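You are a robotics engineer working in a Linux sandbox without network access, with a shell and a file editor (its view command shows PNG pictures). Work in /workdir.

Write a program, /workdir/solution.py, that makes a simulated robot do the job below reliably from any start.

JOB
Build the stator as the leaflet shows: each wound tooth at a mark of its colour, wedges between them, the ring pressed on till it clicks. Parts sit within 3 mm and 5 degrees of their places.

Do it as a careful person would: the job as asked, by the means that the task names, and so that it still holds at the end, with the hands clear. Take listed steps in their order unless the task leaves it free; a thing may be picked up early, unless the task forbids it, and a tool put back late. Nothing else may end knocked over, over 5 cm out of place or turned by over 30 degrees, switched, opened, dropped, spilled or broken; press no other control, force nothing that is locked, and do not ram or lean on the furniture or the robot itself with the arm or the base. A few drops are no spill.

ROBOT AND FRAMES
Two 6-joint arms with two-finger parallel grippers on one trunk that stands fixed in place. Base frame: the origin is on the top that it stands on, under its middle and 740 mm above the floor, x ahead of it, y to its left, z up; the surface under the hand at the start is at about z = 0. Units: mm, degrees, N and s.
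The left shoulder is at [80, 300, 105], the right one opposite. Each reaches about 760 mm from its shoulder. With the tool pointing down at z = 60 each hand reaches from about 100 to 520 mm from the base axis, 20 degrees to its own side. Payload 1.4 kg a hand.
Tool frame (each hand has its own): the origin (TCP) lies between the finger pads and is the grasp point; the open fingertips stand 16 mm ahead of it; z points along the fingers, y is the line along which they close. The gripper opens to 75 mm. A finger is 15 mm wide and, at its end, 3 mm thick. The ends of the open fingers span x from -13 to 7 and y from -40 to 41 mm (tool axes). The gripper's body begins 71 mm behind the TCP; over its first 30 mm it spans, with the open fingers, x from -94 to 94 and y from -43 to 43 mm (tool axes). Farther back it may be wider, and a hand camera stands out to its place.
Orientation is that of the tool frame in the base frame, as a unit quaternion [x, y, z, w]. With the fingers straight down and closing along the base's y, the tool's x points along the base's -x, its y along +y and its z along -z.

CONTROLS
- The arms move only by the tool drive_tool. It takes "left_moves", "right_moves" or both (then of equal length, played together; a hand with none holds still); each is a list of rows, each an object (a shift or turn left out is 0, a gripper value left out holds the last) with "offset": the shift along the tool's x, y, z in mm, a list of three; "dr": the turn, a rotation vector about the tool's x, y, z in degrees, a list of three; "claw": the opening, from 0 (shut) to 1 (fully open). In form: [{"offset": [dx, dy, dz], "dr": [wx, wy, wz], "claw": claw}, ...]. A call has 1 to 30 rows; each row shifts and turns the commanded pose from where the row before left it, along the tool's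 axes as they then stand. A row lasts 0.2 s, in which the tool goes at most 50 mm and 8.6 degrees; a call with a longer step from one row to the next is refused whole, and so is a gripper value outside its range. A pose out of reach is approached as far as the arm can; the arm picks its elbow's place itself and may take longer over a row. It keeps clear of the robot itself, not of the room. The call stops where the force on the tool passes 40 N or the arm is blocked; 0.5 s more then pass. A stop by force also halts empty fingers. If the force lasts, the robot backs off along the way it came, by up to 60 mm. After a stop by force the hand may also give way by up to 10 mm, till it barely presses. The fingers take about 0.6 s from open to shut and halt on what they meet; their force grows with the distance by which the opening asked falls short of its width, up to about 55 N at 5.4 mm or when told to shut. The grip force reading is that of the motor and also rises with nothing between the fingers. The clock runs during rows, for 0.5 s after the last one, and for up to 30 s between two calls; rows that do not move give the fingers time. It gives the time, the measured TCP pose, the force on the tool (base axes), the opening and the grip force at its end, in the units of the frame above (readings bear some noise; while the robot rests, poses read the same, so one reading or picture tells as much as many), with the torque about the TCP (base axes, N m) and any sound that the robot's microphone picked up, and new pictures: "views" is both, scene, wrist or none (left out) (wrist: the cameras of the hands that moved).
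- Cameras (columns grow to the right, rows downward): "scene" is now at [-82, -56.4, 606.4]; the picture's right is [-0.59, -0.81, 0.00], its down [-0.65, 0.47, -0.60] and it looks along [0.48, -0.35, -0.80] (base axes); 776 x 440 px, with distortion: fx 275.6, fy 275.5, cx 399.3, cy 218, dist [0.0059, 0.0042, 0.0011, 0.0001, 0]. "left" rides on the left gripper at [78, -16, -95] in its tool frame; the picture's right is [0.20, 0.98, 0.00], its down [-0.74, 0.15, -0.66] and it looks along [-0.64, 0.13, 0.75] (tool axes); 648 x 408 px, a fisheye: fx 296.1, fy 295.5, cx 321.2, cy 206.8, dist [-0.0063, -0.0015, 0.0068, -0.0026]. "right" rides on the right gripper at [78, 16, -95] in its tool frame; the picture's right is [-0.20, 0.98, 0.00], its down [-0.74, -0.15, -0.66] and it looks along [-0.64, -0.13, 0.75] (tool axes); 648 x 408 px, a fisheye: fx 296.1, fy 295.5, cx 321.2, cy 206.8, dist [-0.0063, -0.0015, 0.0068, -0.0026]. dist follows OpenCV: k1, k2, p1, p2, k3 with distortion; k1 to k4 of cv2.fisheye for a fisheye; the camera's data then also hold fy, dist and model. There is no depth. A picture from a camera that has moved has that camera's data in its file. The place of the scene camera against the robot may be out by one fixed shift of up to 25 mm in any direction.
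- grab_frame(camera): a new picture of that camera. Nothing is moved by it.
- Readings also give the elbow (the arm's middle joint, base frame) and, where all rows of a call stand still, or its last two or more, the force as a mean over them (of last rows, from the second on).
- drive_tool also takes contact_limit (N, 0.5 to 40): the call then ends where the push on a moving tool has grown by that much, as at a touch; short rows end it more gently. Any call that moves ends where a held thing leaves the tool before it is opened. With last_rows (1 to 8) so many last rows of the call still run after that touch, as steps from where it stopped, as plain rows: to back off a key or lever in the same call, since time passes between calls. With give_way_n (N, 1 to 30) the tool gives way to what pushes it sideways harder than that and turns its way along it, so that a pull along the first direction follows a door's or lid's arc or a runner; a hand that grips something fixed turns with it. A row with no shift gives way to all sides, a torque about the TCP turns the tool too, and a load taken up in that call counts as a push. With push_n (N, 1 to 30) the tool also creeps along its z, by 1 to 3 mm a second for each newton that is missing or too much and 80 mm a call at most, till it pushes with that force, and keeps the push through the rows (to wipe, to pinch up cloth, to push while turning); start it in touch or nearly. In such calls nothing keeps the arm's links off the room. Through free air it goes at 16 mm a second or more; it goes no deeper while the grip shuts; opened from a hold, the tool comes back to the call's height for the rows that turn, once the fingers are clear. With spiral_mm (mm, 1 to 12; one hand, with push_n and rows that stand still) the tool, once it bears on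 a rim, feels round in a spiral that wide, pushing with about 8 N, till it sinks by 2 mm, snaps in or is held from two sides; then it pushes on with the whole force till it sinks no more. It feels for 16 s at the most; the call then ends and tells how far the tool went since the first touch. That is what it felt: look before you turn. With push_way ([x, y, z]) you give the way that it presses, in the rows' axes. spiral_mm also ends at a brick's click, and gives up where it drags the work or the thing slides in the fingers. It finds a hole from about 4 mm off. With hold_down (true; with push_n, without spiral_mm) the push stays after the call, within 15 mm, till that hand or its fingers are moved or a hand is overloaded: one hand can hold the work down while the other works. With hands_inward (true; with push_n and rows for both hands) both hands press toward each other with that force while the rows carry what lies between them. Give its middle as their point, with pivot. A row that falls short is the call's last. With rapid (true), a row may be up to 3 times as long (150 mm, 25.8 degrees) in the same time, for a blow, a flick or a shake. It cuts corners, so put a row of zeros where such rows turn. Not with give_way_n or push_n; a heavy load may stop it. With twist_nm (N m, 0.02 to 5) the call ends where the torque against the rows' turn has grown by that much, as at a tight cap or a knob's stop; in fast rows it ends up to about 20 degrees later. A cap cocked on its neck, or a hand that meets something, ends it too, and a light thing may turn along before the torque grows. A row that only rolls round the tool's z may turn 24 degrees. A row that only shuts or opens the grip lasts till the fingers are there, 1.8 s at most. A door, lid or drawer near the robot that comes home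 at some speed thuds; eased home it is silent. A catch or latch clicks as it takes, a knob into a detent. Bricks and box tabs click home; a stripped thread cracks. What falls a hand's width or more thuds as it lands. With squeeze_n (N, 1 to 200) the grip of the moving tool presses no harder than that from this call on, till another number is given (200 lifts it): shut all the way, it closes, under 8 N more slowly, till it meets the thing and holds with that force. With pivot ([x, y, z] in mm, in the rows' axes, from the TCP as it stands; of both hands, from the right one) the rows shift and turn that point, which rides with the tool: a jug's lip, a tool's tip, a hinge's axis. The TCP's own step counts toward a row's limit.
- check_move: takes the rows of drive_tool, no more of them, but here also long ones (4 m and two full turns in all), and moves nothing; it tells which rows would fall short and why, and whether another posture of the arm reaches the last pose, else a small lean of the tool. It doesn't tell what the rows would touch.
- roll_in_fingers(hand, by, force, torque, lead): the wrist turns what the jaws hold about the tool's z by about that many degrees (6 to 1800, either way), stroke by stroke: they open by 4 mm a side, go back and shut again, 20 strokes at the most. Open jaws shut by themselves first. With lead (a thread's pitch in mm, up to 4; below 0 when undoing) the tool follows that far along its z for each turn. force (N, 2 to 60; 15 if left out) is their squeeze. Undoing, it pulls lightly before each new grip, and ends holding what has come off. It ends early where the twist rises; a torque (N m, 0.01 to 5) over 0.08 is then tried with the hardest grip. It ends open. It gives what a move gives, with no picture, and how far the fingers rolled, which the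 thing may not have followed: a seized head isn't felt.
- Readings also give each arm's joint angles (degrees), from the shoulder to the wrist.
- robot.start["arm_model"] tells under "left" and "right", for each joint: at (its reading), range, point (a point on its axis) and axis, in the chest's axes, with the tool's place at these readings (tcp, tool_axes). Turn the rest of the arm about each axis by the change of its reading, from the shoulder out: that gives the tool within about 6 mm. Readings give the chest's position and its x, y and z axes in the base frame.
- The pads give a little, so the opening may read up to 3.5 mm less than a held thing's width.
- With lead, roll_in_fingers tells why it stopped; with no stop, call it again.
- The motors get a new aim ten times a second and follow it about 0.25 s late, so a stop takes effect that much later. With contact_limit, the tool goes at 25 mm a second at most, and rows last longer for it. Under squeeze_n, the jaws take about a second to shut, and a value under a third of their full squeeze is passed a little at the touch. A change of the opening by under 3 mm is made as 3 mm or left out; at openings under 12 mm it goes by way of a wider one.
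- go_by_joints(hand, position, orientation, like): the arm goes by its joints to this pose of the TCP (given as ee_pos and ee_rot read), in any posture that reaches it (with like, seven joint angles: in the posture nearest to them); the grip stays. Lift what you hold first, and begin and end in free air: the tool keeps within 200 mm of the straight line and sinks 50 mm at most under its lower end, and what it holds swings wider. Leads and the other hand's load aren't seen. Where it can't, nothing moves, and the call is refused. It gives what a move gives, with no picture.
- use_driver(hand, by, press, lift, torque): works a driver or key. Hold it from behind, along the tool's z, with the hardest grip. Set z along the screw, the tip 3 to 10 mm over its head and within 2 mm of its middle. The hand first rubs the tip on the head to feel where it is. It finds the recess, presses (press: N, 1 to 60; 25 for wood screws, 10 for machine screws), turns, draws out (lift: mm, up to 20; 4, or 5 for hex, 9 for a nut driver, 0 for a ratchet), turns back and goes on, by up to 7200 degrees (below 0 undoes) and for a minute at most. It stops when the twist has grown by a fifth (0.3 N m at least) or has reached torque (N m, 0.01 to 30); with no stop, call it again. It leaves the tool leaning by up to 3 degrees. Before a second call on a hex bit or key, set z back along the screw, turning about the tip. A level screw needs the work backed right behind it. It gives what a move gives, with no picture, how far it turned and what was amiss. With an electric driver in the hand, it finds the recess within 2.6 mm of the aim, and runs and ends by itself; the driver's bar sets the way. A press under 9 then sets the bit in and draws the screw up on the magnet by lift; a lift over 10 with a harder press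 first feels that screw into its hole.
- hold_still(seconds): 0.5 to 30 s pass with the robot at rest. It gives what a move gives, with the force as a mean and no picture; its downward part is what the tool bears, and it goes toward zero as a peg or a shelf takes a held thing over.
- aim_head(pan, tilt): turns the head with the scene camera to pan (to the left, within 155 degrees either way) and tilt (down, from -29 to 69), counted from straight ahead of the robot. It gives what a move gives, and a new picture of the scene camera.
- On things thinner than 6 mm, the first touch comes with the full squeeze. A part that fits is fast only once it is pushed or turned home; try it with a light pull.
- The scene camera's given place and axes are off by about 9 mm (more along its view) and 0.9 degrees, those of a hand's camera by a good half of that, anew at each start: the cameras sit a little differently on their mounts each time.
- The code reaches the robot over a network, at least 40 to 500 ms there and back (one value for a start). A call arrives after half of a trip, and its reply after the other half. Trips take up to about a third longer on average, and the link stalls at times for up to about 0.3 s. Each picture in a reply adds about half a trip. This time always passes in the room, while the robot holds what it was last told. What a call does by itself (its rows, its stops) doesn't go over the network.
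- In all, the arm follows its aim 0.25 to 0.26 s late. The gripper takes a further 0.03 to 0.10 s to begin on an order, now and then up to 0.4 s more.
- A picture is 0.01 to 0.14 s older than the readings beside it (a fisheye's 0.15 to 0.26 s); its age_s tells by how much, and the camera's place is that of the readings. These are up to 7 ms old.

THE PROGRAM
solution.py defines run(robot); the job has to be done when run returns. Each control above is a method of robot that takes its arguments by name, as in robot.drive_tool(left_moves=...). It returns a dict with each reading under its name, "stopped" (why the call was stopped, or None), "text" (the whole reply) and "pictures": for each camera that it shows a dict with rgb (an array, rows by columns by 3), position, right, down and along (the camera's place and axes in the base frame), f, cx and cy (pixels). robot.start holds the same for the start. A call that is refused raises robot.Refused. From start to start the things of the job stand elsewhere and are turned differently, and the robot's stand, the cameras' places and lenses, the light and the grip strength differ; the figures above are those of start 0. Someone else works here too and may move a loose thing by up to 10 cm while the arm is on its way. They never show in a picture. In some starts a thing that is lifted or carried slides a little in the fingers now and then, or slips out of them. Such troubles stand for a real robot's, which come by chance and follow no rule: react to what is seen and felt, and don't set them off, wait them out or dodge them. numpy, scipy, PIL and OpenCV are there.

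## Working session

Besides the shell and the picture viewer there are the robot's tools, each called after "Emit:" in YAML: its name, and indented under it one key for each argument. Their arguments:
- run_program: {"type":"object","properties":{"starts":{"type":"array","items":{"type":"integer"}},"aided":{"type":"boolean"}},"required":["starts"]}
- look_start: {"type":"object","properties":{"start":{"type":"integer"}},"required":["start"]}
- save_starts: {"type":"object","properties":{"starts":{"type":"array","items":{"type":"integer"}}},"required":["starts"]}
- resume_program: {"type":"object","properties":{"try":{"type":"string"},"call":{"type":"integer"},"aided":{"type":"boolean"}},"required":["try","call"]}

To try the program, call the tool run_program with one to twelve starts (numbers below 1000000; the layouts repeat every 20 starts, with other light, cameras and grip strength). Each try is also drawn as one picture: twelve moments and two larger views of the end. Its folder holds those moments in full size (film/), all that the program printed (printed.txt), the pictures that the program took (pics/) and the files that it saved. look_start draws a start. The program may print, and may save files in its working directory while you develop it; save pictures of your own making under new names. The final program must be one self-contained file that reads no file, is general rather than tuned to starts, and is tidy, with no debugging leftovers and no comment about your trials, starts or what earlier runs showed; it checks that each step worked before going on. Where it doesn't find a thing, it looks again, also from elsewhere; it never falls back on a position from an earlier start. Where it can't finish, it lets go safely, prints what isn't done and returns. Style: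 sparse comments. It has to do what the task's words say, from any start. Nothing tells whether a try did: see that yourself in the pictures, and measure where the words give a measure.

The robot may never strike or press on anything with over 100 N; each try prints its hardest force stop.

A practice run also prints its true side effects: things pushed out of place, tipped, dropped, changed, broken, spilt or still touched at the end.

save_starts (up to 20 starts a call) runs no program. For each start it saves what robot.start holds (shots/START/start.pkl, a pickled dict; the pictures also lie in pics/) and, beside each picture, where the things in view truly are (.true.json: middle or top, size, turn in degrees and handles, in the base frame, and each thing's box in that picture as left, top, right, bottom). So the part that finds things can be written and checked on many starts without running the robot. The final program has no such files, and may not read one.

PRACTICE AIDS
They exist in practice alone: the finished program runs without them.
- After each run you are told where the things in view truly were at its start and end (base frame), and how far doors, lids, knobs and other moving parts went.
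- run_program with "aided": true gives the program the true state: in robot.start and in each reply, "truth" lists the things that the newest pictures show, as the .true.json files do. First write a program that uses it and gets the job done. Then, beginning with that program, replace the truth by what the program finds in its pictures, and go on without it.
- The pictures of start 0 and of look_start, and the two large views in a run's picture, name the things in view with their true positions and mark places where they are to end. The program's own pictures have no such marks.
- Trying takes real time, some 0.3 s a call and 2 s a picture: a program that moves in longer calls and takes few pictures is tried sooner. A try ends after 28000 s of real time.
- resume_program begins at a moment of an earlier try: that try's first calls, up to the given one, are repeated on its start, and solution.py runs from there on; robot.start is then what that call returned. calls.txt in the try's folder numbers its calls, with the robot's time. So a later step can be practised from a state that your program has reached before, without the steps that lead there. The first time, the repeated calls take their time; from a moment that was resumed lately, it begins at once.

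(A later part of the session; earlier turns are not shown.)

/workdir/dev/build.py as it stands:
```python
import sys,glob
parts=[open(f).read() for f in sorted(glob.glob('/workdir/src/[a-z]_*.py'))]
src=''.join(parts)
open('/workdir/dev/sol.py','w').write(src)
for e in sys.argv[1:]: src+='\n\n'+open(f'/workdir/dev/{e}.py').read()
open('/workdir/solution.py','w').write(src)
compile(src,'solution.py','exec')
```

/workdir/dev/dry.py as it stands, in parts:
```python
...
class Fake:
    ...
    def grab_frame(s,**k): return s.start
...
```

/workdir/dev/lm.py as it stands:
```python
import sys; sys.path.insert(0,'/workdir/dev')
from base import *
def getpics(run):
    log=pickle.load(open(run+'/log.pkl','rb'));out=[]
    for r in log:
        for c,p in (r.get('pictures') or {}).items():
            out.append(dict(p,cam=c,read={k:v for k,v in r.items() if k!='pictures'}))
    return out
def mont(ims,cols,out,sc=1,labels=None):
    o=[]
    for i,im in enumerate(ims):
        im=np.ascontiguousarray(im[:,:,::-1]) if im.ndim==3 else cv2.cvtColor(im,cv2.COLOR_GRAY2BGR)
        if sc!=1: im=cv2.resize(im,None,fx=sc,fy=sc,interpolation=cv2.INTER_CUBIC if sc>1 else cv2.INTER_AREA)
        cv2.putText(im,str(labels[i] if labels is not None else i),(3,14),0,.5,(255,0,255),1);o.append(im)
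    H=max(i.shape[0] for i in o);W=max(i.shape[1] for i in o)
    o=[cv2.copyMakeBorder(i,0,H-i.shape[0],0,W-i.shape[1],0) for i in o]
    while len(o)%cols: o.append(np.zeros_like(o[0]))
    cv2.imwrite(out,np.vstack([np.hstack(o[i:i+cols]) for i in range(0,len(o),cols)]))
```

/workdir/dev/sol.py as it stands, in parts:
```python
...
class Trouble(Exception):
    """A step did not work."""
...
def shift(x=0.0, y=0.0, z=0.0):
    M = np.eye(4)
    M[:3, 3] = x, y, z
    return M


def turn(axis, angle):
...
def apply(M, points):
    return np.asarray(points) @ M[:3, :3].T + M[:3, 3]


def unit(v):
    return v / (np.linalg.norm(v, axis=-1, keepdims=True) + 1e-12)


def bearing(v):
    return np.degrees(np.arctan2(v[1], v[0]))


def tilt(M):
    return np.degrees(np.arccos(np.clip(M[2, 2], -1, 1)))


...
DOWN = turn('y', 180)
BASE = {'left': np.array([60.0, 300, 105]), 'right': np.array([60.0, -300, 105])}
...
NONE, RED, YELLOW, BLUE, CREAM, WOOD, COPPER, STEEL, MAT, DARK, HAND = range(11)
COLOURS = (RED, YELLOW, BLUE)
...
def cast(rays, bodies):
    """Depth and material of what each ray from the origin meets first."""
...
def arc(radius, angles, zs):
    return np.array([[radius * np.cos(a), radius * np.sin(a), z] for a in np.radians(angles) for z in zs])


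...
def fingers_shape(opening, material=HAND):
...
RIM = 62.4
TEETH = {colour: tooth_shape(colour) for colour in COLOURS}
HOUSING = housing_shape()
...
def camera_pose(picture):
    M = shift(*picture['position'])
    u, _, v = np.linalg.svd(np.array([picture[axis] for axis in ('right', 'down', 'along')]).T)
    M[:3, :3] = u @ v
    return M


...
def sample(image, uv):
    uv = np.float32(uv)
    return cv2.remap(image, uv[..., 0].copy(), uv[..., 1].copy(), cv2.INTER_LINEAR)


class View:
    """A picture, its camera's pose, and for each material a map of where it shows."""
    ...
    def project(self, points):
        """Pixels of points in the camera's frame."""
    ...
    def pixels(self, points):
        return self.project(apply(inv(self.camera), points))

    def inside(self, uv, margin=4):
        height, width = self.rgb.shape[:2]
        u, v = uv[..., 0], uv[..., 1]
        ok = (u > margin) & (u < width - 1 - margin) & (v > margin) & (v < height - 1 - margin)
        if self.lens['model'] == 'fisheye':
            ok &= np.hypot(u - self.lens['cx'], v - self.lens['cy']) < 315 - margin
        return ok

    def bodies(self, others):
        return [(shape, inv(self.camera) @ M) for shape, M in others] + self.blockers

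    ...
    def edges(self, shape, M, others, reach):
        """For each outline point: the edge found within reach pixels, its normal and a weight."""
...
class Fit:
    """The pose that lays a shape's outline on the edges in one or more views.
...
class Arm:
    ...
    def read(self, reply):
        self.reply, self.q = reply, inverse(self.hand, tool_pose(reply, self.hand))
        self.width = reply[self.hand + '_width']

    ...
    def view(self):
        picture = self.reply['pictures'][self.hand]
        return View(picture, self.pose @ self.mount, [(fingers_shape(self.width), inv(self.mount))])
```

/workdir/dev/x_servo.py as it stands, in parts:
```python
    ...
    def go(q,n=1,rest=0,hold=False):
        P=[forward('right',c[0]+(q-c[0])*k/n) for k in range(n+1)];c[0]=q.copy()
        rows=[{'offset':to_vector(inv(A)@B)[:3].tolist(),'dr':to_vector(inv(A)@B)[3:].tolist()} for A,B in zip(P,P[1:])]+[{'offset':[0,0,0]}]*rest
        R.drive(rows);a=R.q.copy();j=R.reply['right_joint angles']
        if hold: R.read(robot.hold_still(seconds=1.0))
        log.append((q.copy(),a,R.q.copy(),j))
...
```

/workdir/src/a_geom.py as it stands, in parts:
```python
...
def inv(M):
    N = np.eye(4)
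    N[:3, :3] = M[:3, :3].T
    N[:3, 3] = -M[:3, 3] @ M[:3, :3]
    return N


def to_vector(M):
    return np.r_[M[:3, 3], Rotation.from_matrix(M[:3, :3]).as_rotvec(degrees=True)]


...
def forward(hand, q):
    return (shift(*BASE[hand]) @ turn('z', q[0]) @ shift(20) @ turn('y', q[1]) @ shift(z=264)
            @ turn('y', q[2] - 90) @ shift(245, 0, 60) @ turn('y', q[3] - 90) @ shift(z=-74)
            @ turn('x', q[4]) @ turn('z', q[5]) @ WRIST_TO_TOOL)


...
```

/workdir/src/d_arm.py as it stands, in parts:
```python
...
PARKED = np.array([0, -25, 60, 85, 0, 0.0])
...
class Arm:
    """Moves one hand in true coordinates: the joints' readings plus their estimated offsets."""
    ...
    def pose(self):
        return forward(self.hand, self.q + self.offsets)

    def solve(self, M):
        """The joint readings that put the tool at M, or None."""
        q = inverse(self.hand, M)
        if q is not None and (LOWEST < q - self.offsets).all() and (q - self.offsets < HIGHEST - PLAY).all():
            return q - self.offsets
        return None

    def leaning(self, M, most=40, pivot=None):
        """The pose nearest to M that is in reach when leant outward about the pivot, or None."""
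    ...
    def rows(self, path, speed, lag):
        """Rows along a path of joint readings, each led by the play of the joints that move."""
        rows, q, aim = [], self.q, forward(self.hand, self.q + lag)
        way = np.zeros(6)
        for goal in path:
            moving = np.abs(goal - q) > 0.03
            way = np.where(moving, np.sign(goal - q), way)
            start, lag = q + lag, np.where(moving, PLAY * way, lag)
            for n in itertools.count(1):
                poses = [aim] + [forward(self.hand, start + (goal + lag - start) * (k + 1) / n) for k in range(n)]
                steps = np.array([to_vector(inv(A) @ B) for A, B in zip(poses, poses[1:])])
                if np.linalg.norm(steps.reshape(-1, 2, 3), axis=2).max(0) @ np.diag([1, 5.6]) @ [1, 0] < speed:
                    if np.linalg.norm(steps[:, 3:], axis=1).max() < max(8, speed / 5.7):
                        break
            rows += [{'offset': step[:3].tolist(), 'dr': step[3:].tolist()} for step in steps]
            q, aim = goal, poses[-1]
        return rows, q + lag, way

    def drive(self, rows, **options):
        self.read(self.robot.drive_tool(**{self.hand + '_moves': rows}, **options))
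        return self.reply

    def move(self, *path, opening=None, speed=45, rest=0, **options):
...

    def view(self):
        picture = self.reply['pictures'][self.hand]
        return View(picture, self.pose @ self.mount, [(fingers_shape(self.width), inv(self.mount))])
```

View /workdir/a.png

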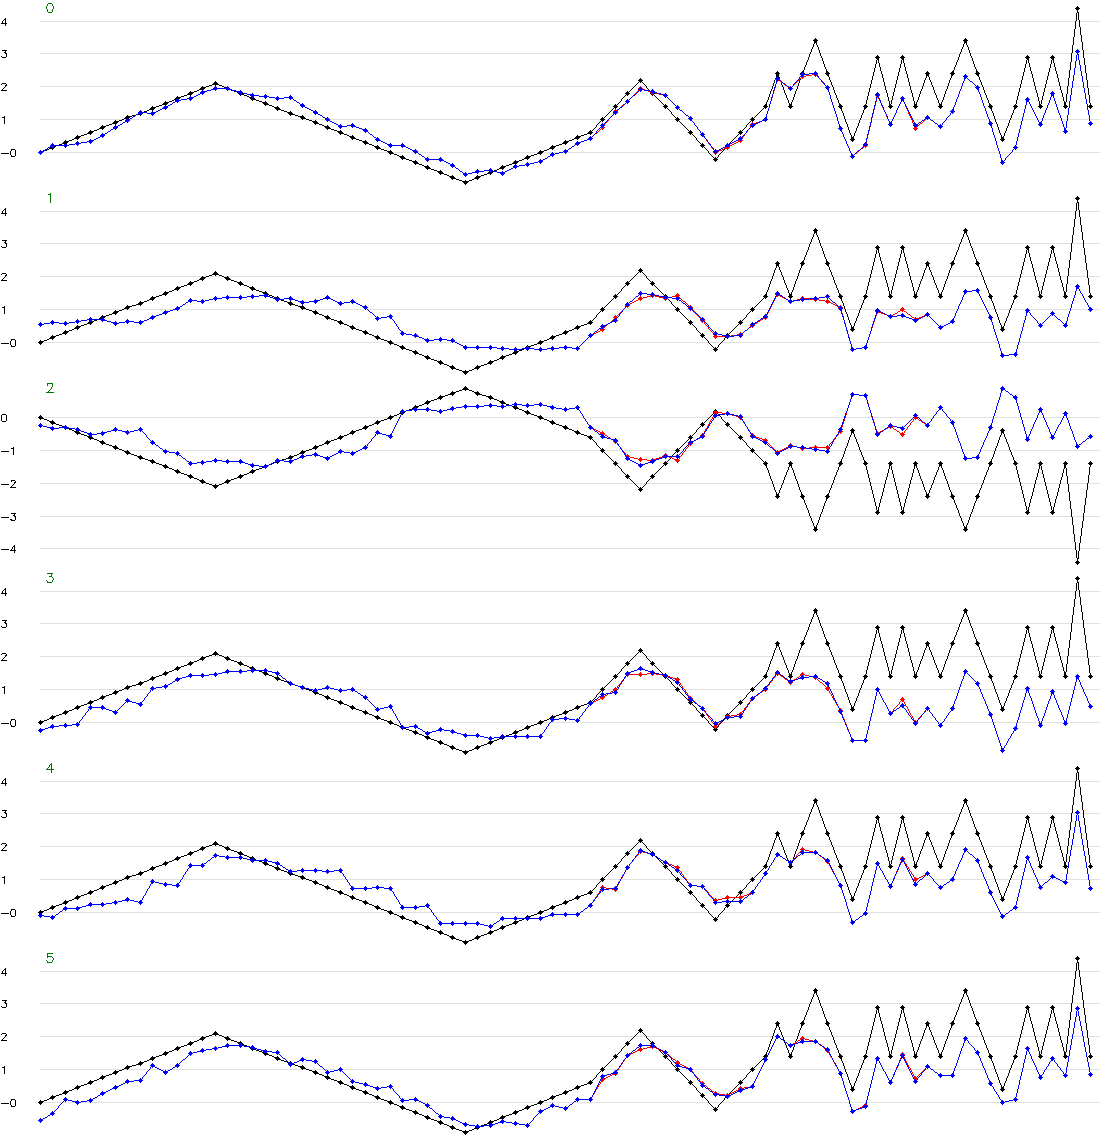

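```bash
cd /workdir; python - <<'E'
import sys,glob,pickle; sys.path.insert(0,'dev'); sys.path.insert(0,'src')
from a_geom import *
np.set_printoptions(precision=2,suppress=True,linewidth=200)
log=pickle.load(open(sorted(glob.glob('runs/*'))[-1]+'/log.pkl','rb'))
c,a,b,j=(np.array([l[k] for l in log]) for k in range(4))
J=np.c_[-j[:,0],j[:,1],j[:,3],j[:,4],j[:,5]-90,j[:,6]]
print(c[0],a[0],J[0]);print('mean',(J-a).mean(0),'sd',(J-a).std(0),(J+a).std(0))
k=slice(45,71);print('hold dq sd',(a-b)[k].std(0))
print('hold dpose sd',np.std([to_vector(inv(forward('right',x))@forward('right',y)) for x,y in zip(a[k],b[k])],0))
print(c[58:64]);
print((J-c)[:45].T[[0,1,2,3]])
E
sed -n 72,82p runs/010_start16/calls.txt | cut -c1-250
```

```text
[ 0.51 17.23 78.4  85.97  0.47 59.38] [ 0.51 17.79 78.16 85.72  0.39 58.83] [ -0.5  17.8  78.1  85.7  -0.4 -58.8]
mean [  -2.79   -0.      0.01   -0.01   -2.54 -120.24] sd [1.69 0.06 0.07 0.06 1.46 1.59] [0.04 1.13 1.28 1.39 0.06 0.05]
hold dq sd [0.03 0.06 0.07 0.08 0.05 0.05]
hold dpose sd [0.12 0.08 0.06 0.07 0.05 0.04]
[[ 1.91 18.63 77.   87.37  1.87 60.78]
 [ 2.91 19.63 76.   88.37  2.87 61.78]
 [ 1.91 18.63 77.   87.37  1.87 60.78]
 [ 2.91 19.63 76.   88.37  2.87 61.78]
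 [ 3.91 20.63 75.   89.37  3.87 62.78]
 [ 2.91 19.63 76.   88.37  2.87 61.78]]
[[-1.01 -1.36 -1.51 -1.76 -1.91 -2.26 -2.71 -3.06 -3.41 -3.56 -3.81 -4.16 -4.41 -4.76 -5.11 -4.86 -4.71 -4.36 -4.21 -4.06 -3.81 -3.46 -3.11 -2.76 -2.41 -2.26 -2.01 -1.56 -1.21 -1.06 -0.71 -0.36
  -0.21  0.14  0.59  0.34  0.09  0.04 -0.31 -0.46 -0.81 -1.06 -1.31 -1.66 -2.11]
 [ 0.57  0.42  0.27  0.12  0.07 -0.18 -0.33 -0.38 -0.53 -0.58 -0.63 -0.68 -0.53 -0.68 -0.73 -0.58 -0.43 -0.28 -0.13  0.02  0.07  0.22  0.37  0.52  0.67  0.82  0.77  0.72  0.77  0.42  0.57  0.52
   0.67  0.82  0.67  0.52  0.37  0.22  0.07  0.02 -0.13 -0.28 -0.43 -0.58 -0.43]
 [-0.3  -0.15  0.    0.15  0.2   0.35  0.5   0.65  0.8   0.65  0.5   0.55  0.5   0.55  0.7   0.55  0.4   0.25  0.1  -0.05 -0.1  -0.25 -0.2  -0.35 -0.5  -0.65 -0.6  -0.45 -0.6   0.05 -0.1  -0.15
  -0.3  -0.45 -0.5  -0.35 -0.1  -0.05  0.1   0.25  0.4   0.45  0.6   0.75  0.3 ]
 [-0.27 -0.32 -0.37 -0.62 -0.27 -0.42 -0.57 -0.42 -0.57 -0.32 -0.37 -0.32 -0.37 -0.52 -0.57 -0.42 -0.27 -0.12  0.03  0.18 -0.07  0.18  0.03  0.28  0.43  0.58  0.43  0.38  0.53 -0.02  0.23  0.08
   0.33  0.48  0.33  0.28  0.13 -0.02 -0.17 -0.32 -0.47 -0.02 -0.17 -0.32 -0.07]]
72 73.0 s drive_tool
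73 74.7 s hold_still
74 75.5 s drive_tool
75 77.1 s hold_still
76 78.0 s drive_tool
77 79.6 s hold_still
78 80.5 s drive_tool
79 82.1 s hold_still
80 82.9 s drive_tool
81 84.5 s hold_still
82 85.4 s drive_tool
```

```bash
cd /workdir
python - <<'E'
import re
s=open('src/c_vision.py').read()
s=s.replace('''    def bodies(self, others):''','''    def overhead(self, points, z, image):
        """An image as it looks from above, at the ground points, if all it shows lay at height z."""
        uv = self.pixels(np.dstack([points, np.full(points.shape[:2], z)]))
        return sample(image, np.where(self.inside(uv, 0)[..., None], uv, -9))

    def bodies(self, others):''')
open('src/c_vision.py','w').write(s)
E
python dev/build.py; cat > dev/u.py <<'E'
import sys,glob,pickle,json,time,os
sys.path.insert(0,'/workdir/dev')
from sol import *
from lm import mont
np.set_printoptions(precision=2,suppress=True,linewidth=200)
def shot(s): return pickle.load(open(f'/workdir/shots/{s}/start.pkl','rb'))
def last(k=1): return sorted(glob.glob('/workdir/runs/*'))[-k]
E
python - <<'E'
import sys; sys.path.insert(0,'dev')
from u import *
G=np.dstack(np.meshgrid(np.arange(900,-100,-3.),np.arange(750,-750,-3.),indexing='ij'))
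ims=[]
for s in (0,2,5,7,10,14):
    p=shot(s)['pictures']['scene'];v=View(p,camera_pose(p));ims.append(v.overhead(G,0,v.rgb).astype(np.uint8))
mont(ims,3,'a.png',1,(0,2,5,7,10,14))
E
```

```text
(no output)
```

View /workdir/a.png

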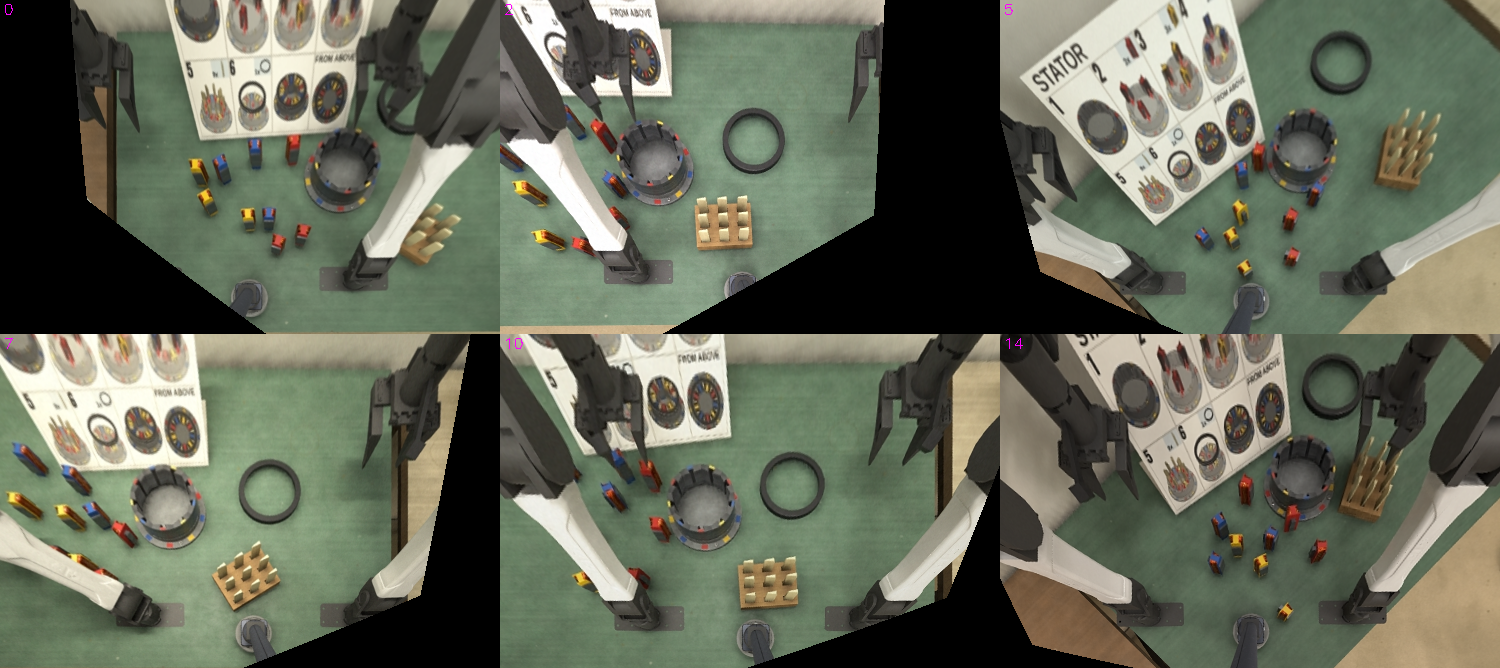

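```bash
cd /workdir; cat > src/e_find.py <<'E'


# ---------------------------------------------------------------- finding things

STANDING = (25, 25, 6, 2, 2, 15)  # how far the guess of an upright thing may be off
CELL = 3.0
GROUND = np.dstack(np.meshgrid(np.arange(-150, 850, CELL), np.arange(-850, 850, CELL), indexing='ij'))


def match(view, shape, guesses, radius, others=()):
    """Slides each guess over the table to where the shape explains the picture best. Best first."""
    to_camera = inv(view.camera)
    centre = apply(to_camera @ guesses[0], shape.middle)
    distance, right = np.linalg.norm(centre), unit(np.cross([0, 1, 0], centre))
    step = max(shape.radius / 26, 0.7 * distance / view.lens['f'])
    n, slack = int(1.1 * shape.radius / step) + 2, int(radius / step)
    grid = np.arange(-n - slack, n + slack + 1)[:, None] * step
    rays = unit(centre + (grid * right)[None] + (grid * np.cross(unit(centre), right))[:, None])
    uv = view.project(rays)
    seen = view.inside(uv, 0) & (cast(rays.reshape(-1, 3), view.bodies(others))[0] > distance).reshape(uv.shape[:2])
    maps = {material: sample(image, uv) for material, image in view.maps.items()}
    maps[STEEL] = 0.4 - sum(maps[material] for material in (*COLOURS, COPPER))
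    evidence = {m: np.float32(seen * (maps[m] - 0.6 * maps[MAT] - 0.2)) for m in set(shape.materials)}
    window = rays[slack:slack + 2 * n + 1, slack:slack + 2 * n + 1].reshape(-1, 3)
    results = []
    for guess in guesses:
        labels = cast(window, [(shape, to_camera @ guess)])[1].reshape(2 * n + 1, -1)
        score = sum(cv2.matchTemplate(evidence[m], np.float32(labels == m), cv2.TM_CCORR) for m in evidence)
        i, j = np.unravel_index(score.argmax(), score.shape)
        ray, middle = view.camera[:3, :3] @ rays[i + n, j + n], apply(guess, shape.middle)
        spot = view.camera[:3, 3] + ray * (middle[2] - view.camera[2, 3]) / ray[2]
        results.append((score[i, j], score[i, j] / (labels != NONE).sum(), shift(*spot - middle) @ guess))
    return [result[1:] for result in sorted(results, key=lambda result: -result[0])]


def turned(spot, rest=np.eye(4), step=15, span=360):
    return [shift(*spot[:2]) @ turn('z', yaw) @ rest for yaw in range(0, span, step)]


def peaks(image, least, gap):
    image = image.copy()
    while image.max() > least:
        spot = GROUND[np.unravel_index(image.argmax(), image.shape)]
        yield spot
        image[np.linalg.norm(GROUND - spot, axis=2) < gap] = 0


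def blur(image, size):
    return cv2.GaussianBlur(image, (0, 0), size / CELL)


def find_housing(view, others=()):
    """By the pattern of its coloured marks."""
    layers = []
    for radius, z in ((82, RIM), (94, 8.8)):
        maps = [cv2.dilate(view.overhead(GROUND, z, view.maps[colour]), np.ones((3, 3))) for colour in COLOURS]
        layers.append((radius, [np.pad(2 * blur(m, 3) - blur(m, 14) * 2, 40) for m in maps]))
    best = -np.inf, None
    for yaw in range(0, 120, 3):
        score = np.zeros(GROUND.shape[:2], np.float32)
        for (radius, maps), k in itertools.product(layers, range(9)):
            i, j = np.round(40 + arc(radius / CELL, [yaw + 40 * k], [0])[0, :2]).astype(int)
            score += maps[k % 3][i:i + score.shape[0], j:j + score.shape[1]]
        if score.max() > best[0]:
            best = score.max(), shift(*GROUND[np.unravel_index(score.argmax(), score.shape)]) @ turn('z', yaw)
    return Fit([(view, HOUSING)], best[1], (20, 20, 20, 3, 3, 5), others, (10, 6, 4, 3, 2))
E
python dev/build.py; export OMP_NUM_THREADS=1; python - <<'E'
import sys; sys.path.insert(0,'dev')
from u import *
from lm import getpics
for s in range(20):
    p=shot(s)['pictures']['scene'];v=View(p,camera_pose(p));t=time.time();f=find_housing(v)
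    print(s,to_vector(f.pose),'%.2f %d %.1fs'%(f.score,f.count,time.time()-t))
for p in getpics('runs/005_start16')[::2]:
    v=View(p,camera_pose(p));t=time.time();f=find_housing(v)
    print(p['cam'],to_vector(f.pose),'%.2f %d %.1fs'%(f.score,f.count,time.time()-t))
E
```

```text
0 [ 354.18 -260.69   18.14   -0.45   -0.15   60.2 ] 0.63 372 0.3s
1 [348.77  59.     7.19   1.09   0.04  60.15] 0.66 419 0.3s
2 [372.89 268.7   21.2    0.79  -1.02  60.59] 0.70 472 0.3s
3 [ 352.35 -263.87   27.74   -0.53    0.34   60.26] 0.63 367 0.3s
4 [365.14  59.32  27.21  -0.15  -1.08  61.02] 0.68 424 0.3s
5 [ 420.96 -150.31    1.61    0.41    1.29  104.9 ] 0.71 326 0.3s
6 [373.84 -50.57  -1.65  -0.53  -0.04  59.82] 0.56 329 0.3s
7 [349.19 233.93  14.5    0.27  -0.46  60.02] 0.52 321 0.3s
8 [332.08 120.56  33.01   0.31   0.38  59.96] 0.71 490 0.3s
9 [347.71 125.35  30.61  -0.42  -0.34  59.77] 0.75 498 0.3s
10 [336.   130.67  30.69  -0.18  -0.44  60.28] 0.60 355 0.3s
11 [361.53  23.08  11.2    0.11  -0.49  59.47] 0.66 418 0.3s
12 [344.3  224.19  26.79  -0.03   0.24  60.14] 0.66 386 0.3s
13 [368.96  59.13  14.6    0.36  -0.4   60.54] 0.68 427 0.3s
14 [ 434.08 -142.31    7.73    0.14    0.65  105.33] 0.72 348 0.3s
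15 [353.22 125.43  13.24  -0.55  -0.34  60.34] 0.63 399 0.3s
16 [362.73 -57.69   6.83   0.52   0.3   59.42] 0.66 457 0.3s
17 [355.03  45.72   9.65   0.44  -0.06  61.07] 0.64 397 0.3s
18 [ 404.69 -161.44    3.24    1.05    0.99  104.65] 0.74 426 0.3s
19 [348.73 -59.82  17.03   0.28   0.57  60.55] 0.76 493 0.3s
right [353.9  -67.97   2.92  -2.14   2.85  58.92] 0.94 183 0.2s
right [354.7  -72.88   3.43  -2.74   2.55  59.16] 0.94 199 0.2s
right [355.52 -67.91  -0.55  -1.56   3.26  58.74] 0.61 139 0.2s
right [353.52 -70.43   1.87  -2.2    2.93  59.14] 0.96 251 0.2s
left [359.52 -65.1    8.08  -1.27   0.16  59.89] 0.81 345 0.3s
left [361.84 -59.69   6.05  -0.97  -0.27  60.01] 0.88 136 0.2s
left [365.93 218.57  -4.72  -1.32   0.49  84.86] 0.11 22 0.2s
left [368.89 279.57   1.9    0.12   0.6   49.98] 0.06 21 0.3s
left [330.27 217.32  -3.08  -1.66   1.13  72.62] 0.06 14 0.2s
left [356.19 -69.44   7.49  -1.43   1.23  59.83] 0.47 299 0.3s
right [267.12 -88.48   6.88   2.11  -0.41 100.36] 0.11 33 0.3s
right [ 273. -541.    0.   -0.    0.   87.] 0.00 0 0.2s
right [ 260.84 -559.52   -0.37   -0.03   -0.35   83.88] 0.08 5 0.2s
right [ 261.71 -557.89    0.13    0.15    0.12   84.56] 0.09 5 0.2s
right [352.71 -74.57 -17.06  -1.15   4.36  58.78] 0.79 212 0.2s
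right [354.88 -72.89 -12.09  -1.04   3.35  58.05] 0.79 414 0.3s
right [518.27 -87.46  -1.5   -0.31  -0.17 111.23] 0.05 8 0.2s
```

```bash
cd /workdir; python - <<'E'
s=open('src/d_arm.py').read()
s=s.replace("""                if np.linalg.norm(steps.reshape(-1, 2, 3), axis=2).max(0) @ np.diag([1, 5.6]) @ [1, 0] < speed:
                    if np.linalg.norm(steps[:, 3:], axis=1).max() < max(8, speed / 5.7):
                        break
""","""                if (np.linalg.norm(steps.reshape(n, 2, 3), axis=2) < [speed, 8.3]).all():
                    break
""")
s=s.replace("""    def view(self):
""","""    def go(self, M, **options):
        q = self.solve(M)
        if q is None:
            raise Trouble('a pose is out of reach')
        return self.move(q, **options)

    def grip(self, opening, **options):
        self.drive([{'offset': [0, 0, 0], 'claw': opening / 75}], **options)

    def look(self):
        self.reply['pictures'] = self.robot.grab_frame(camera=self.hand)['pictures']
        return self.view()

    def view(self):
""")
s=s.replace("""        return View(picture, self.pose @ self.mount, [(fingers_shape(self.width), inv(self.mount))])
""","""        return View(picture, self.pose @ self.mount, [(fingers_shape(self.width), inv(self.mount))])

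    def learn_mount(self):
        \"\"\"Finds the fingers in the hand's own pictures.\"\"\"
        sights = []
        for opening in (15, 41, 75):
            self.grip(opening)
            picture = self.robot.grab_frame(camera=self.hand)['pictures'][self.hand]
            sights.append((View(picture, np.eye(4)), fingers_shape(self.width, DARK)))
        fit = Fit(sights, inv(self.mount), (5, 5, 5, 0.4, 0.4, 0.4), reaches=(16, 12, 8, 5, 3, 2))
        self.mount = inv(fit.pose)
        return fit
""")
s+='''

class Frame:
    """A running estimate of both arms' joint offsets and of the housing's place."""

    def __init__(self, arms, housing):
        self.arms = arms
        self.state = np.r_[np.zeros(12), housing[:2, 3], bearing(housing[:, 0])]
        self.covariance = np.diag(np.square([1.5] * 12 + [15, 15, 1.5]))

    def housing(self, state=None):
        x, y, yaw = (self.state if state is None else state)[12:]
        return shift(x, y) @ turn('z', yaw)

    def learn(self, arm, view, fit):
        seen, first = arm.mount @ inv(view.camera) @ fit.pose, 6 * self.arms.index(arm)

        def error(state):
            return to_vector(inv(self.housing(state)) @ forward(arm.hand, arm.q + state[first:first + 6]) @ seen)

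        miss = error(self.state)
        J = np.stack([error(self.state + d / 100) - miss for d in np.eye(15)], 1) * 100
        noise = 9 * np.linalg.inv(fit.information) + np.diag(np.square([1.5] * 3 + [0.3] * 3))
        gain = self.covariance @ J.T @ np.linalg.inv(J @ self.covariance @ J.T + noise)
        self.state = self.state - gain @ miss
        self.covariance = self.covariance - gain @ J @ self.covariance
        for k, each in enumerate(self.arms):
            each.offsets = self.state[6 * k:6 * k + 6]
        return miss
'''
open('src/d_arm.py','w').write(s)
E
cat > dev/dbg.py <<'E'
import pickle as _pk, time as _tm
np.set_printoptions(precision=1,suppress=True,linewidth=200)
class Tap:
    def __init__(s,robot):
        s._r=robot;s.start=robot.start;s.n=0;s.truth=robot.start.get('truth');s.Refused=robot.Refused
    def __getattr__(s,name):
        f=getattr(s._r,name)
        def g(**k):
            s.n+=1;r=f(**k)
            if r.get('pictures') and 'truth' in r: s.truth=r['truth']
            extra=[l for l in r['text'].split('\n') if not l.startswith(('left_','right_','time_s','chest','head pan','left joints','right joints','truth')) and l.strip()]
            if extra and name in('drive_tool','hold_still'): print('   #%d'%s.n,' | '.join(extra)[:300])
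            return r
        return g
_K=[0]
def keep(name,view,**data):
    _K[0]+=1;lens={k:v for k,v in view.lens.items()}
    _pk.dump(dict(lens=lens,camera=view.camera,**data),open('v%03d_%s.pkl'%(_K[0],name),'wb'))
def paint(view,bodies,others=(),sc=2):
    im=cv2.resize((255*(view.rgb/255.)**.75).astype(np.uint8),None,fx=sc,fy=sc,interpolation=cv2.INTER_CUBIC)
    for k,(sh,M) in enumerate(bodies):
        P,uv,n,w=view.edges(sh,M,list(others)+[b for j,b in enumerate(bodies) if j!=k],2)
        if not len(P): continue
        u=view.pixels(apply(M,P));e=((u-uv)*n).sum(1)
        for a,ww,ee in zip(u,w,e): cv2.circle(im,tuple(np.round((a+.5)*sc-.5).astype(int)),1,(0,255,255) if ww>.3 and abs(ee)<1 else (255,0,255),-1)
    return im
def snap(name,view,bodies,others=()):
    _K[0]+=1;cv2.imwrite('s%03d_%s.jpg'%(_K[0],name),paint(view,bodies,others)[:,:,::-1],[1,92])
def near(robot,M,word=''):
    L=[t for t in robot.truth or [] if word in t['name']]
    if not L: return None
    t=min(L,key=lambda t:np.linalg.norm(np.array(t['centre'][:2])-M[:2,3]));return t
E
cat > dev/x_ins.py <<'E'
def run(robot):
    robot=Tap(robot);T0=robot.start['truth']
    arms=[Arm(robot,h) for h in ('left','right')];L,R=arms
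    for a in arms:
        m0=a.mount;f=a.learn_mount();print('mount',to_vector(inv(m0)@a.mount),'%.2f'%f.score);a.move(PARKED)
    p=robot.grab_frame(camera='scene')['pictures']['scene'];v=View(p,camera_pose(p));f=find_housing(v)
    d=unit(f.pose[:3,3]-v.camera[:3,3]);F=Frame(arms,f.pose)
    def over(a,point,roll,dist):
        M=shift(*point)@turn('z',roll+bearing(np.array(point)-BASE[a.hand]))@DOWN@shift(z=-dist)
        return a.leaning(M,60,np.array(point,float))
    A=L
    for roll,dist in ((-70,140),(0,200),(70,140)):
        A.go(over(A,(*F.housing()[:2,3],40),roll,dist));v=A.look();f=find_housing(v);print('H %.2f'%f.score,F.learn(A,v,f),F.state)
    placed=[]
    def up(M): return A.leaning(shift(z=160-M[2,3])@M)
    for name,colour in (('red',RED),('yellow',YELLOW),('blue',BLUE)):
      for t in [t for t in T0 if name in t['name']]:
        sh=TEETH[colour];M=shift(*t['centre'][:2])@turn('z',t['yaw']);best=None
        for k in range(colour-1,9,3):
            if k in [p[0] for p in placed]: continue
            for flip in (90,-90):
                G=shift(z=50)@turn('z',flip)@DOWN;S=F.housing()@turn('z',40*k)@shift(58.5,0,53)
                a,b=A.solve(M@G),A.leaning(S@G,8)
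                if a is None or b is None or np.hypot(*(M[:2,3]-BASE[A.hand][:2]))<135: continue
                c=max(abs(a[5]),abs(A.solve(b)[5]))
                if best is None or c<best[0]: best=c,k,G,tilt(b@DOWN)
        if best is None: print('skip',t['centre']);continue
        _,k,G,ln=best;print('==',name,t['centre'],t['yaw'],'slot',k,'lean',ln,'call',robot.n)
        A.go(up(M@G),opening=54);A.go(A.leaning(shift(z=55)@M@G));v=A.look()
        g=match(v,sh,turned(M[:2,3]),25);f=Fit([(v,sh)],g[0][1],STANDING);print(' tooth %.2f %.2f'%(g[0][0],f.score),to_vector(f.pose));M=f.pose
        M=shift(*M[:3,3])@turn('z',bearing(M[:,0]))
        A.move(A.solve(A.leaning(shift(z=35)@M@G)),A.solve(M@G),speed=25);print(' at',to_vector(inv(M@G)@A.pose));A.grip(0);print(' w',A.width)
        A.move(A.solve(A.leaning(shift(z=40)@A.pose)),A.solve(up(M@G)));hold=inv(G)
        def tgt(H,z,dr=0): 
            S=H@turn('z',40*k)@shift(58.5+dr,0,z);return A.leaning(S@inv(hold),11,apply(S,(15,0,13.4)))
        def see(tag):
            global_H=F.housing();v=A.look();oth=[(s,global_H@turn('z',40*j)@shift(58.5,0,8)) for j,s in placed]
            ft=Fit([(v,sh)],A.pose@hold,(3,3,3,3,3,3),oth+[(HOUSING,global_H)]);fh=Fit([(v,HOUSING)],global_H,(6,6,6,1,1,1),oth+[(sh,ft.pose)])
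            e=inv(fh.pose@turn('z',40*k)@shift(58.5))@ft.pose
            print(' ',tag,'%.2f %.2f'%(ft.score,fh.score),'tip',apply(e,(15,0,13.4))-(15,0,RIM),'rot',to_vector(e)[3:],'hold',to_vector(G@inv(A.pose)@ft.pose),'F',np.array(A.reply[A.hand+'_ft_force']))
            snap(tag,v,[(sh,ft.pose),(HOUSING,fh.pose)],oth)
            return fh.pose,inv(A.pose)@ft.pose,v,fh
        A.go(up(tgt(F.housing(),90)));A.go(tgt(F.housing(),86))
        H,hold,v,fh=see('high')
        A.go(tgt(H,56,-1),speed=15);H,hold,v,fh=see('low')
        A.go(tgt(H,51),speed=15);H,hold,v,fh=see('entry')
        A.go(tgt(H,33),speed=6);H,hold,v,fh=see('in')
        if (inv(H)@A.pose@hold)[2,3]>44:
            A.drive([{'offset':[0,0,0]}]*3,push_n=8,spiral_mm=4);A.lag*=0;H,hold,v,fh=see('spiral')
        A.grip(48);A.drive([{'offset':[0,0,-30]}]*2);A.go(up(A.pose));v=A.look();tt=near(robot,F.housing()@turn('z',40*k)@shift(58.5))
        print(' true',tt['centre'],tt['yaw'],tt['tilt']);placed.append((k,sh))
        oth=[(s,F.housing()@turn('z',40*j)@shift(58.5,0,8)) for j,s in placed]
        fh=Fit([(v,HOUSING)],F.housing(),(6,6,6,1,1,1),oth);ft=Fit([(v,sh)],fh.pose@turn('z',40*k)@shift(58.5,0,8),(3,3,9,3,3,3),oth[:-1]+[(HOUSING,fh.pose)])
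        print(' seat %.2f'%ft.score,to_vector(inv(fh.pose@turn('z',40*k))@ft.pose),'miss',F.learn(A,v,fh));snap('seat',v,[(sh,ft.pose),(HOUSING,fh.pose)],oth[:-1])
    print(F.state)
E
python dev/build.py dbg x_ins
```

```text
(no output)
```

Emit:
run_program:
  starts: [16]
  aided: true

```text
start 16: the program ran to its end; ended at 146 s after 118 calls; force stops 0; side effects: none; picture: runs/011_start16/film.png
truly, at the start (base frame, mm): red wound tooth middle [284.0, 59.0, 34.0], turned 25.0 degrees; yellow wound tooth middle [160.0, 271.0, 34.0], turned -31.0 degrees; blue wound tooth middle [494.0, 158.0, 34.0], turned 5.0 degrees; red wound tooth middle [155.0, 114.0, 34.0], turned 37.0 degrees; yellow wound tooth middle [294.0, 274.0, 34.0], turned -7.0 degrees; blue wound tooth middle [476.0, 298.0, 34.0], turned -14.0 degrees; red wound tooth middle [265.0, 177.0, 34.0], turned -175.0 degrees; yellow wound tooth middle [462.0, 225.0, 34.0], turned -15.0 degrees; blue wound tooth middle [385.0, 138.0, 34.0], turned 12.0 degrees; cream spacer wedge middle [160.0, -189.0, 45.0], turned -61.0 degrees; cream spacer wedge middle [186.0, -234.0, 45.0], turned -61.0 degrees; cream spacer wedge middle [211.0, -280.0, 45.0], turned -61.0 degrees; cream spacer wedge middle [195.0, -169.0, 45.0], turned -61.0 degrees; cream spacer wedge middle [221.0, -215.0, 45.0], turned -61.0 degrees; cream spacer wedge middle [246.0, -260.0, 45.0], turned -61.0 degrees; cream spacer wedge middle [230.0, -150.0, 45.0], turned -61.0 degrees
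truly, at the end (base frame, mm): red wound tooth middle [384.0, -9.0, 42.0], turned 59.0 degrees; yellow wound tooth middle [160.0, 271.0, 34.0], turned -31.0 degrees; blue wound tooth middle [311.0, -21.0, 42.0], turned 144.0 degrees; red wound tooth middle [155.0, 114.0, 34.0], turned 37.0 degrees; yellow wound tooth middle [345.0, -2.0, 42.0], turned 102.0 degrees; blue wound tooth middle [476.0, 298.0, 34.0], turned -14.0 degrees; red wound tooth middle [297.0, -60.0, 42.0], turned 180.0 degrees; yellow wound tooth middle [410.0, -80.0, 42.0], turned -19.0 degrees; blue wound tooth middle [385.0, 138.0, 34.0], turned 12.0 degrees; cream spacer wedge middle [160.0, -189.0, 45.0], turned -61.0 degrees; cream spacer wedge middle [186.0, -234.0, 45.0], turned -61.0 degrees; cream spacer wedge middle [211.0, -280.0, 45.0], turned -61.0 degrees; cream spacer wedge middle [195.0, -169.0, 45.0], turned -61.0 degrees; cream spacer wedge middle [221.0, -215.0, 45.0], turned -61.0 degrees; cream spacer wedge middle [246.0, -260.0, 45.0], turned -61.0 degrees; cream spacer wedge middle [230.0, -150.0, 45.0], turned -61.0 degrees
2 0.93 tip [-2.9 -4.  39.1] rot [-2.   4.  -0.1] hold [-0.7 -1.2  1.   0.7  0.8 -0.2] F [ 1.5 -0.8 -0.1]
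  low 0.94 0.83 tip [-1.1  0.   5.6] rot [ 0.2 -0.2 -0.1] hold [-0.7 -1.2  0.9  0.7  0.8 -0.2] F [ 0.6  0.4 -2.8]
  entry 0.94 0.83 tip [-0.9 -0.  -1.6] rot [ 0.1 -0.3 -0. ] hold [-0.7 -1.3  1.   0.7  0.8 -0.3] F [ 3.5 -3.7 -1.6]
  in 0.91 0.82 tip [ -0.5  -0.9 -12.2] rot [-0.5  0.4 -0.1] hold [-0.7 -1.4  1.1  0.5  0.8 -0.4] F [ 2.6 -3.2 -0.1]
   #78 left hand out of reach, approached as far as the arm can: row 2 (row 2: joint 4 at its end (1 is at the shoulder); short by 29.0 mm and 0.0 degrees)
 true [345.0, -2.0, 42.0] 102.0 0
 seat 0.69 [58.5 -0.7  8.1 -0.1 -0.5  2. ] miss [ 1.4  1.  -0.5  0.3 -0.2 -0.1]
== yellow [462.0, 225.0, 34.0] -15.0 slot 7 lean 6.249999999999981 call 80
 tooth 0.47 0.87 [456.4 227.9  -5.3   0.5   0.7 -15.6]
 at [-1.1  1.1  2.9 -0.1  0.2  0.2]
 w 38.1
  high 0.93 0.87 tip [-2.   0.9 42.8] rot [-2.2 -8.2  0.4] hold [-0.3  1.2  3.9  0.6 -0.   0.4] F [ 2.4 -3.2 -0.5]
  low 0.93 0.87 tip [0.7 1.3 5.8] rot [-1.3 -4.5 -0.1] hold [-0.2  1.2  4.3  0.8 -0.   0.1] F [-5.2  3.8 -4. ]
  entry 0.89 0.91 tip [ 0.5 -0.1  0.6] rot [-1.7 -4.1  0. ] hold [-0.2  1.1  4.3  0.8 -0.   0.1] F [ 4.3 -5.  -1.3]
  in 0.85 0.88 tip [ -0.1  -0.1 -10.4] rot [-1.5 -2.9 -0.2] hold [-0.1  0.9  4.3  0.6 -0.1  0. ] F [ 0.6  0.7 -1.1]
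   #97 left hand out of reach, approached as far as the arm can: row 1 (row 1: joint 4 at its end (1 is at the shoulder); short by 21.0 mm and 0.0 degrees)
 true [410.0, -80.0, 42.0] -19.0 0
 seat 0.78 [57.8 -0.7  8.7 -0.2  0.   1. ] miss [ 0.8  1.8  0.   0.1  0.3 -0.1]
== blue [494.0, 158.0, 34.0] 5.0 slot 2 lean 0.0 call 99
 tooth 0.41 0.98 [490.5 156.8  -4.1   0.4   0.1   4.7]
 at [ 0.3 -1.4  4.7  0.8  0.3 -0.3]
 w 38.1
  high 0.94 0.96 tip [-0.6  1.4 47.7] rot [ 0.   0.3 -0.4] hold [ 0.4 -1.3  6.3  0.3 -0.9 -0.3] F [ 1.1 -0.8 -1.2]
  low 0.88 0.94 tip [-0.8  0.6  2.5] rot [ 0.6 -0.8  0. ] hold [ 0.4 -0.9  6.4  0.6 -0.9 -0.3] F [ 2.4 -3.2 -1.5]
  entry 0.91 0.95 tip [-0.7 -1.1  3.6] rot [ 0.1 -0.   0.2] hold [ 0.4 -1.1  6.4  0.4 -0.9 -0.3] F [ 2.1 -1.3 -1.6]
  in 0.83 0.88 tip [ -0.1  -0.8 -13.8] rot [-0.5  0.1 -0.1] hold [ 0.4 -1.6  6.1  0.3 -0.9 -0.5] F [ 3.  -1.8  3.8]
 true [311.0, -21.0, 42.0] 144.0 0
 seat 0.51 [58.2 -0.7  8.2  0.2  0.1  2.9] miss [ 1.1  2.8 -0.9  0.6  0.1 -0.1]
skip [476.0, 298.0, 34.0]
skip [385.0, 138.0, 34.0]
[ -0.3   0.1   0.5   0.4   1.1   0.7   0.    0.    0.    0.    0.    0.  355.  -59.1  60.4]
```

```bash
cd /workdir; cat $(ls -d runs/* | tail -1)/printed.txt | cut -c1-220
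```

```text
mount [ 0.2 -1.1  0.2  0.2 -0.1  0.5] 0.54
mount [-0.6  2.6  2.7  0.2 -0.2  0.2] 0.51
H 0.94 [-15.1   2.8   3.3  -0.5   1.3   0.2] [  0.3   0.2   0.3   0.4   0.9  -0.4   0.    0.    0.    0.    0.    0.  356.2 -60.8  59.6]
H 0.85 [ 5.9 -2.6  0.9 -0.   0.1  0.6] [  0.    0.1   0.6   0.4   0.8  -0.2   0.    0.    0.    0.    0.    0.  355.9 -59.3  59.9]
H 0.88 [ 2.9  1.2 -2.   0.6  0.2  0.2] [ -0.1  -0.1   0.7   0.4   1.    0.2   0.    0.    0.    0.    0.    0.  355.4 -58.2  60.1]
== red [284.0, 59.0, 34.0] 25.0 slot 0 lean 5.749999999999997 call 21
 tooth 0.48 0.89 [283.5  57.7  -1.7  -0.5  -0.2  24.4]
 at [ 0.2 -0.7  1.9  0.4  0.3  0.1]
 w 38.1
  high 0.93 0.86 tip [-0.  -1.1 41.7] rot [-10.1   2.    0.1] hold [-0.  -1.   4.3 -0.4 -0.3  0.2] F [ 1.9 -1.8 -0.7]
  low 0.86 0.94 tip [-1.8 -4.2 11.9] rot [-7.   1.5 -0.1] hold [-0.1 -0.7  4.6 -0.4 -0.3 -0. ] F [ 0.6 -0.6 -0.2]
  entry 0.88 0.95 tip [-0.9  0.9 -0.5] rot [-4.5  1.  -0.1] hold [-0.1 -0.8  4.5 -0.4 -0.3  0.1] F [-2.4  3.4 -3.9]
  in 0.86 0.92 tip [ -0.3  -1.2 -15.6] rot [-3.2  0.7 -0.1] hold [-0.  -1.   4.3 -0.4 -0.2  0.1] F [-3.5  1.7 -1.7]
   #38 left hand out of reach, approached as far as the arm can: row 1 (row 1: joint 4 at its end (1 is at the shoulder); short by 25.0 mm and 0.0 degrees)
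 true [384.0, -9.0, 42.0] 59.0 0
 seat 0.71 [58.3  1.2  9.4  0.1 -0.1 -1.1] miss [ 0.2 -0.4  0.3  0.1 -0.1  0. ]
skip [155.0, 114.0, 34.0]
== red [265.0, 177.0, 34.0] -175.0 slot 3 lean 2.2500000000000493 call 40
 tooth 0.45 0.67 [ 262.   177.7   -2.    -0.7    1.  -175.7]
 at [ 0.3 -1.6  2.4  0.2  0.4 -0. ]
 w 38.1
  high 0.77 0.87 tip [-0.3  0.  39.1] rot [5.9 3.7 0.8] hold [-0.8  3.1  2.3  0.5  0.4  0.8] F [ 0.3 -1.  -0.8]
  low 0.74 0.89 tip [-5.   4.1  8.6] rot [ 3.3  2.  -0.6] hold [-0.8  3.2  2.5  0.6  0.4  0.5] F [-0.4  0.5 -3.5]
  entry 0.85 0.90 tip [ 0.3 -3.3 -2. ] rot [0.8 0.3 1.4] hold [-0.8  3.2  2.3  0.5  0.2  1.1] F [ 3.2 -4.4  2. ]
  in 0.83 0.89 tip [ 0.5 -3.4 -2. ] rot [ 0.2  0.3 -0.3] hold [-0.6  3.   2.5  0.5  0.2  0.8] F [-0.2  2.   2. ]
   #56 the left tool went since the first touch: [2.1, -5.0, -16.4] | stopped in row 3 (left hand): it sank and bears again, or is held from two sides; the commanded pose is now the measured one
  spiral 0.74 0.85 tip [ -1.3   2.1 -18.3] rot [ 0.5 -0.5 -1.8] hold [-0.9  3.8  2.3  0.7  0.2  0.4] F [ 0.1 -1.   1. ]
   #59 left hand out of reach, approached as far as the arm can: row 1 (row 1: joint 4 at its end (1 is at the shoulder); short by 21.0 mm and 0.0 degrees)
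 true [297.0, -60.0, 42.0] 180.0 0
 seat 0.74 [56.9  1.6  6.7  0.8  0.2 -0.8] miss [-3.2  0.1  2.   0.1  0.3 -0.2]
skip [160.0, 271.0, 34.0]
== yellow [294.0, 274.0, 34.0] -7.0 slot 1 lean 0.0 call 61
 tooth 0.43 0.96 [288.  273.   -3.6   0.6   0.8  -7.1]
 at [ 1.  -1.5 -0.1 -0.2  0.1 -0.3]
 w 38.1
  high 0.92 0.93 tip [-2.9 -4.  39.1] rot [-2.   4.  -0.1] hold [-0.7 -1.2  1.   0.7  0.8 -0.2] F [ 1.5 -0.8 -0.1]
  low 0.94 0.83 tip [-1.1  0.   5.6] rot [ 0.2 -0.2 -0.1] hold [-0.7 -1.2  0.9  0.7  0.8 -0.2] F [ 0.6  0.4 -2.8]
  entry 0.94 0.83 tip [-0.9 -0.  -1.6] rot [ 0.1 -0.3 -0. ] hold [-0.7 -1.3  1.   0.7  0.8 -0.3] F [ 3.5 -3.7 -1.6]
  in 0.91 0.82 tip [ -0.5  -0.9 -12.2] rot [-0.5  0.4 -0.1] hold [-0.7 -1.4  1.1  0.5  0.8 -0.4] F [ 2.6 -3.2 -0.1]
   #78 left hand out of reach, approached as far as the arm can: row 2 (row 2: joint 4 at its end (1 is at the shoulder); short by 29.0 mm and 0.0 degrees)
 true [345.0, -2.0, 42.0] 102.0 0
 seat 0.69 [58.5 -0.7  8.1 -0.1 -0.5  2. ] miss [ 1.4  1.  -0.5  0.3 -0.2 -0.1]
== yellow [462.0, 225.0, 34.0] -15.0 slot 7 lean 6.249999999999981 call 80
 tooth 0.47 0.87 [456.4 227.9  -5.3   0.5   0.7 -15.6]
 at [-1.1  1.1  2.9 -0.1  0.2  0.2]
 w 38.1
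  high 0.93 0.87 tip [-2.   0.9 42.8] rot [-2.2 -8.2  0.4] hold [-0.3  1.2  3.9  0.6 -0.   0.4] F [ 2.4 -3.2 -0.5]
  low 0.93 0.87 tip [0.7 1.3 5.8] rot [-1.3 -4.5 -0.1] hold [-0.2  1.2  4.3  0.8 -0.   0.1] F [-5.2  3.8 -4. ]
  entry 0.89 0.91 tip [ 0.5 -0.1  0.6] rot [-1.7 -4.1  0. ] hold [-0.2  1.1  4.3  0.8 -0.   0.1] F [ 4.3 -5.  -1.3]
  in 0.85 0.88 tip [ -0.1  -0.1 -10.4] rot [-1.5 -2.9 -0.2] hold [-0.1  0.9  4.3  0.6 -0.1  0. ] F [ 0.6  0.7 -1.1]
   #97 left hand out of reach, approached as far as the arm can: row 1 (row 1: joint 4 at its end (1 is at the shoulder); short by 21.0 mm and 0.0 degrees)
 true [410.0, -80.0, 42.0] -19.0 0
 seat 0.78 [57.8 -0.7  8.7 -0.2  0.   1. ] miss [ 0.8  1.8  0.   0.1  0.3 -0.1]
== blue [494.0, 158.0, 34.0] 5.0 slot 2 lean 0.0 call 99
 tooth 0.41 0.98 [490.5 156.8  -4.1   0.4   0.1   4.7]
 at [ 0.3 -1.4  4.7  0.8  0.3 -0.3]
 w 38.1
  high 0.94 0.96 tip [-0.6  1.4 47.7] rot [ 0.   0.3 -0.4] hold [ 0.4 -1.3  6.3  0.3 -0.9 -0.3] F [ 1.1 -0.8 -1.2]
  low 0.88 0.94 tip [-0.8  0.6  2.5] rot [ 0.6 -0.8  0. ] hold [ 0.4 -0.9  6.4  0.6 -0.9 -0.3] F [ 2.4 -3.2 -1.5]
  entry 0.91 0.95 tip [-0.7 -1.1  3.6] rot [ 0.1 -0.   0.2] hold [ 0.4 -1.1  6.4  0.4 -0.9 -0.3] F [ 2.1 -1.3 -1.6]
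  in 0.83 0.88 tip [ -0.1  -0.8 -13.8] rot [-0.5  0.1 -0.1] hold [ 0.4 -1.6  6.1  0.3 -0.9 -0.5] F [ 3.  -1.8  3.8]
 true [311.0, -21.0, 42.0] 144.0 0
 seat 0.51 [58.2 -0.7  8.2  0.2  0.1  2.9] miss [ 1.1  2.8 -0.9  0.6  0.1 -0.1]
skip [476.0, 298.0, 34.0]
skip [385.0, 138.0, 34.0]
[ -0.3   0.1   0.5   0.4   1.1   0.7   0.    0.    0.    0.    0.    0.  355.  -59.1  60.4]
```

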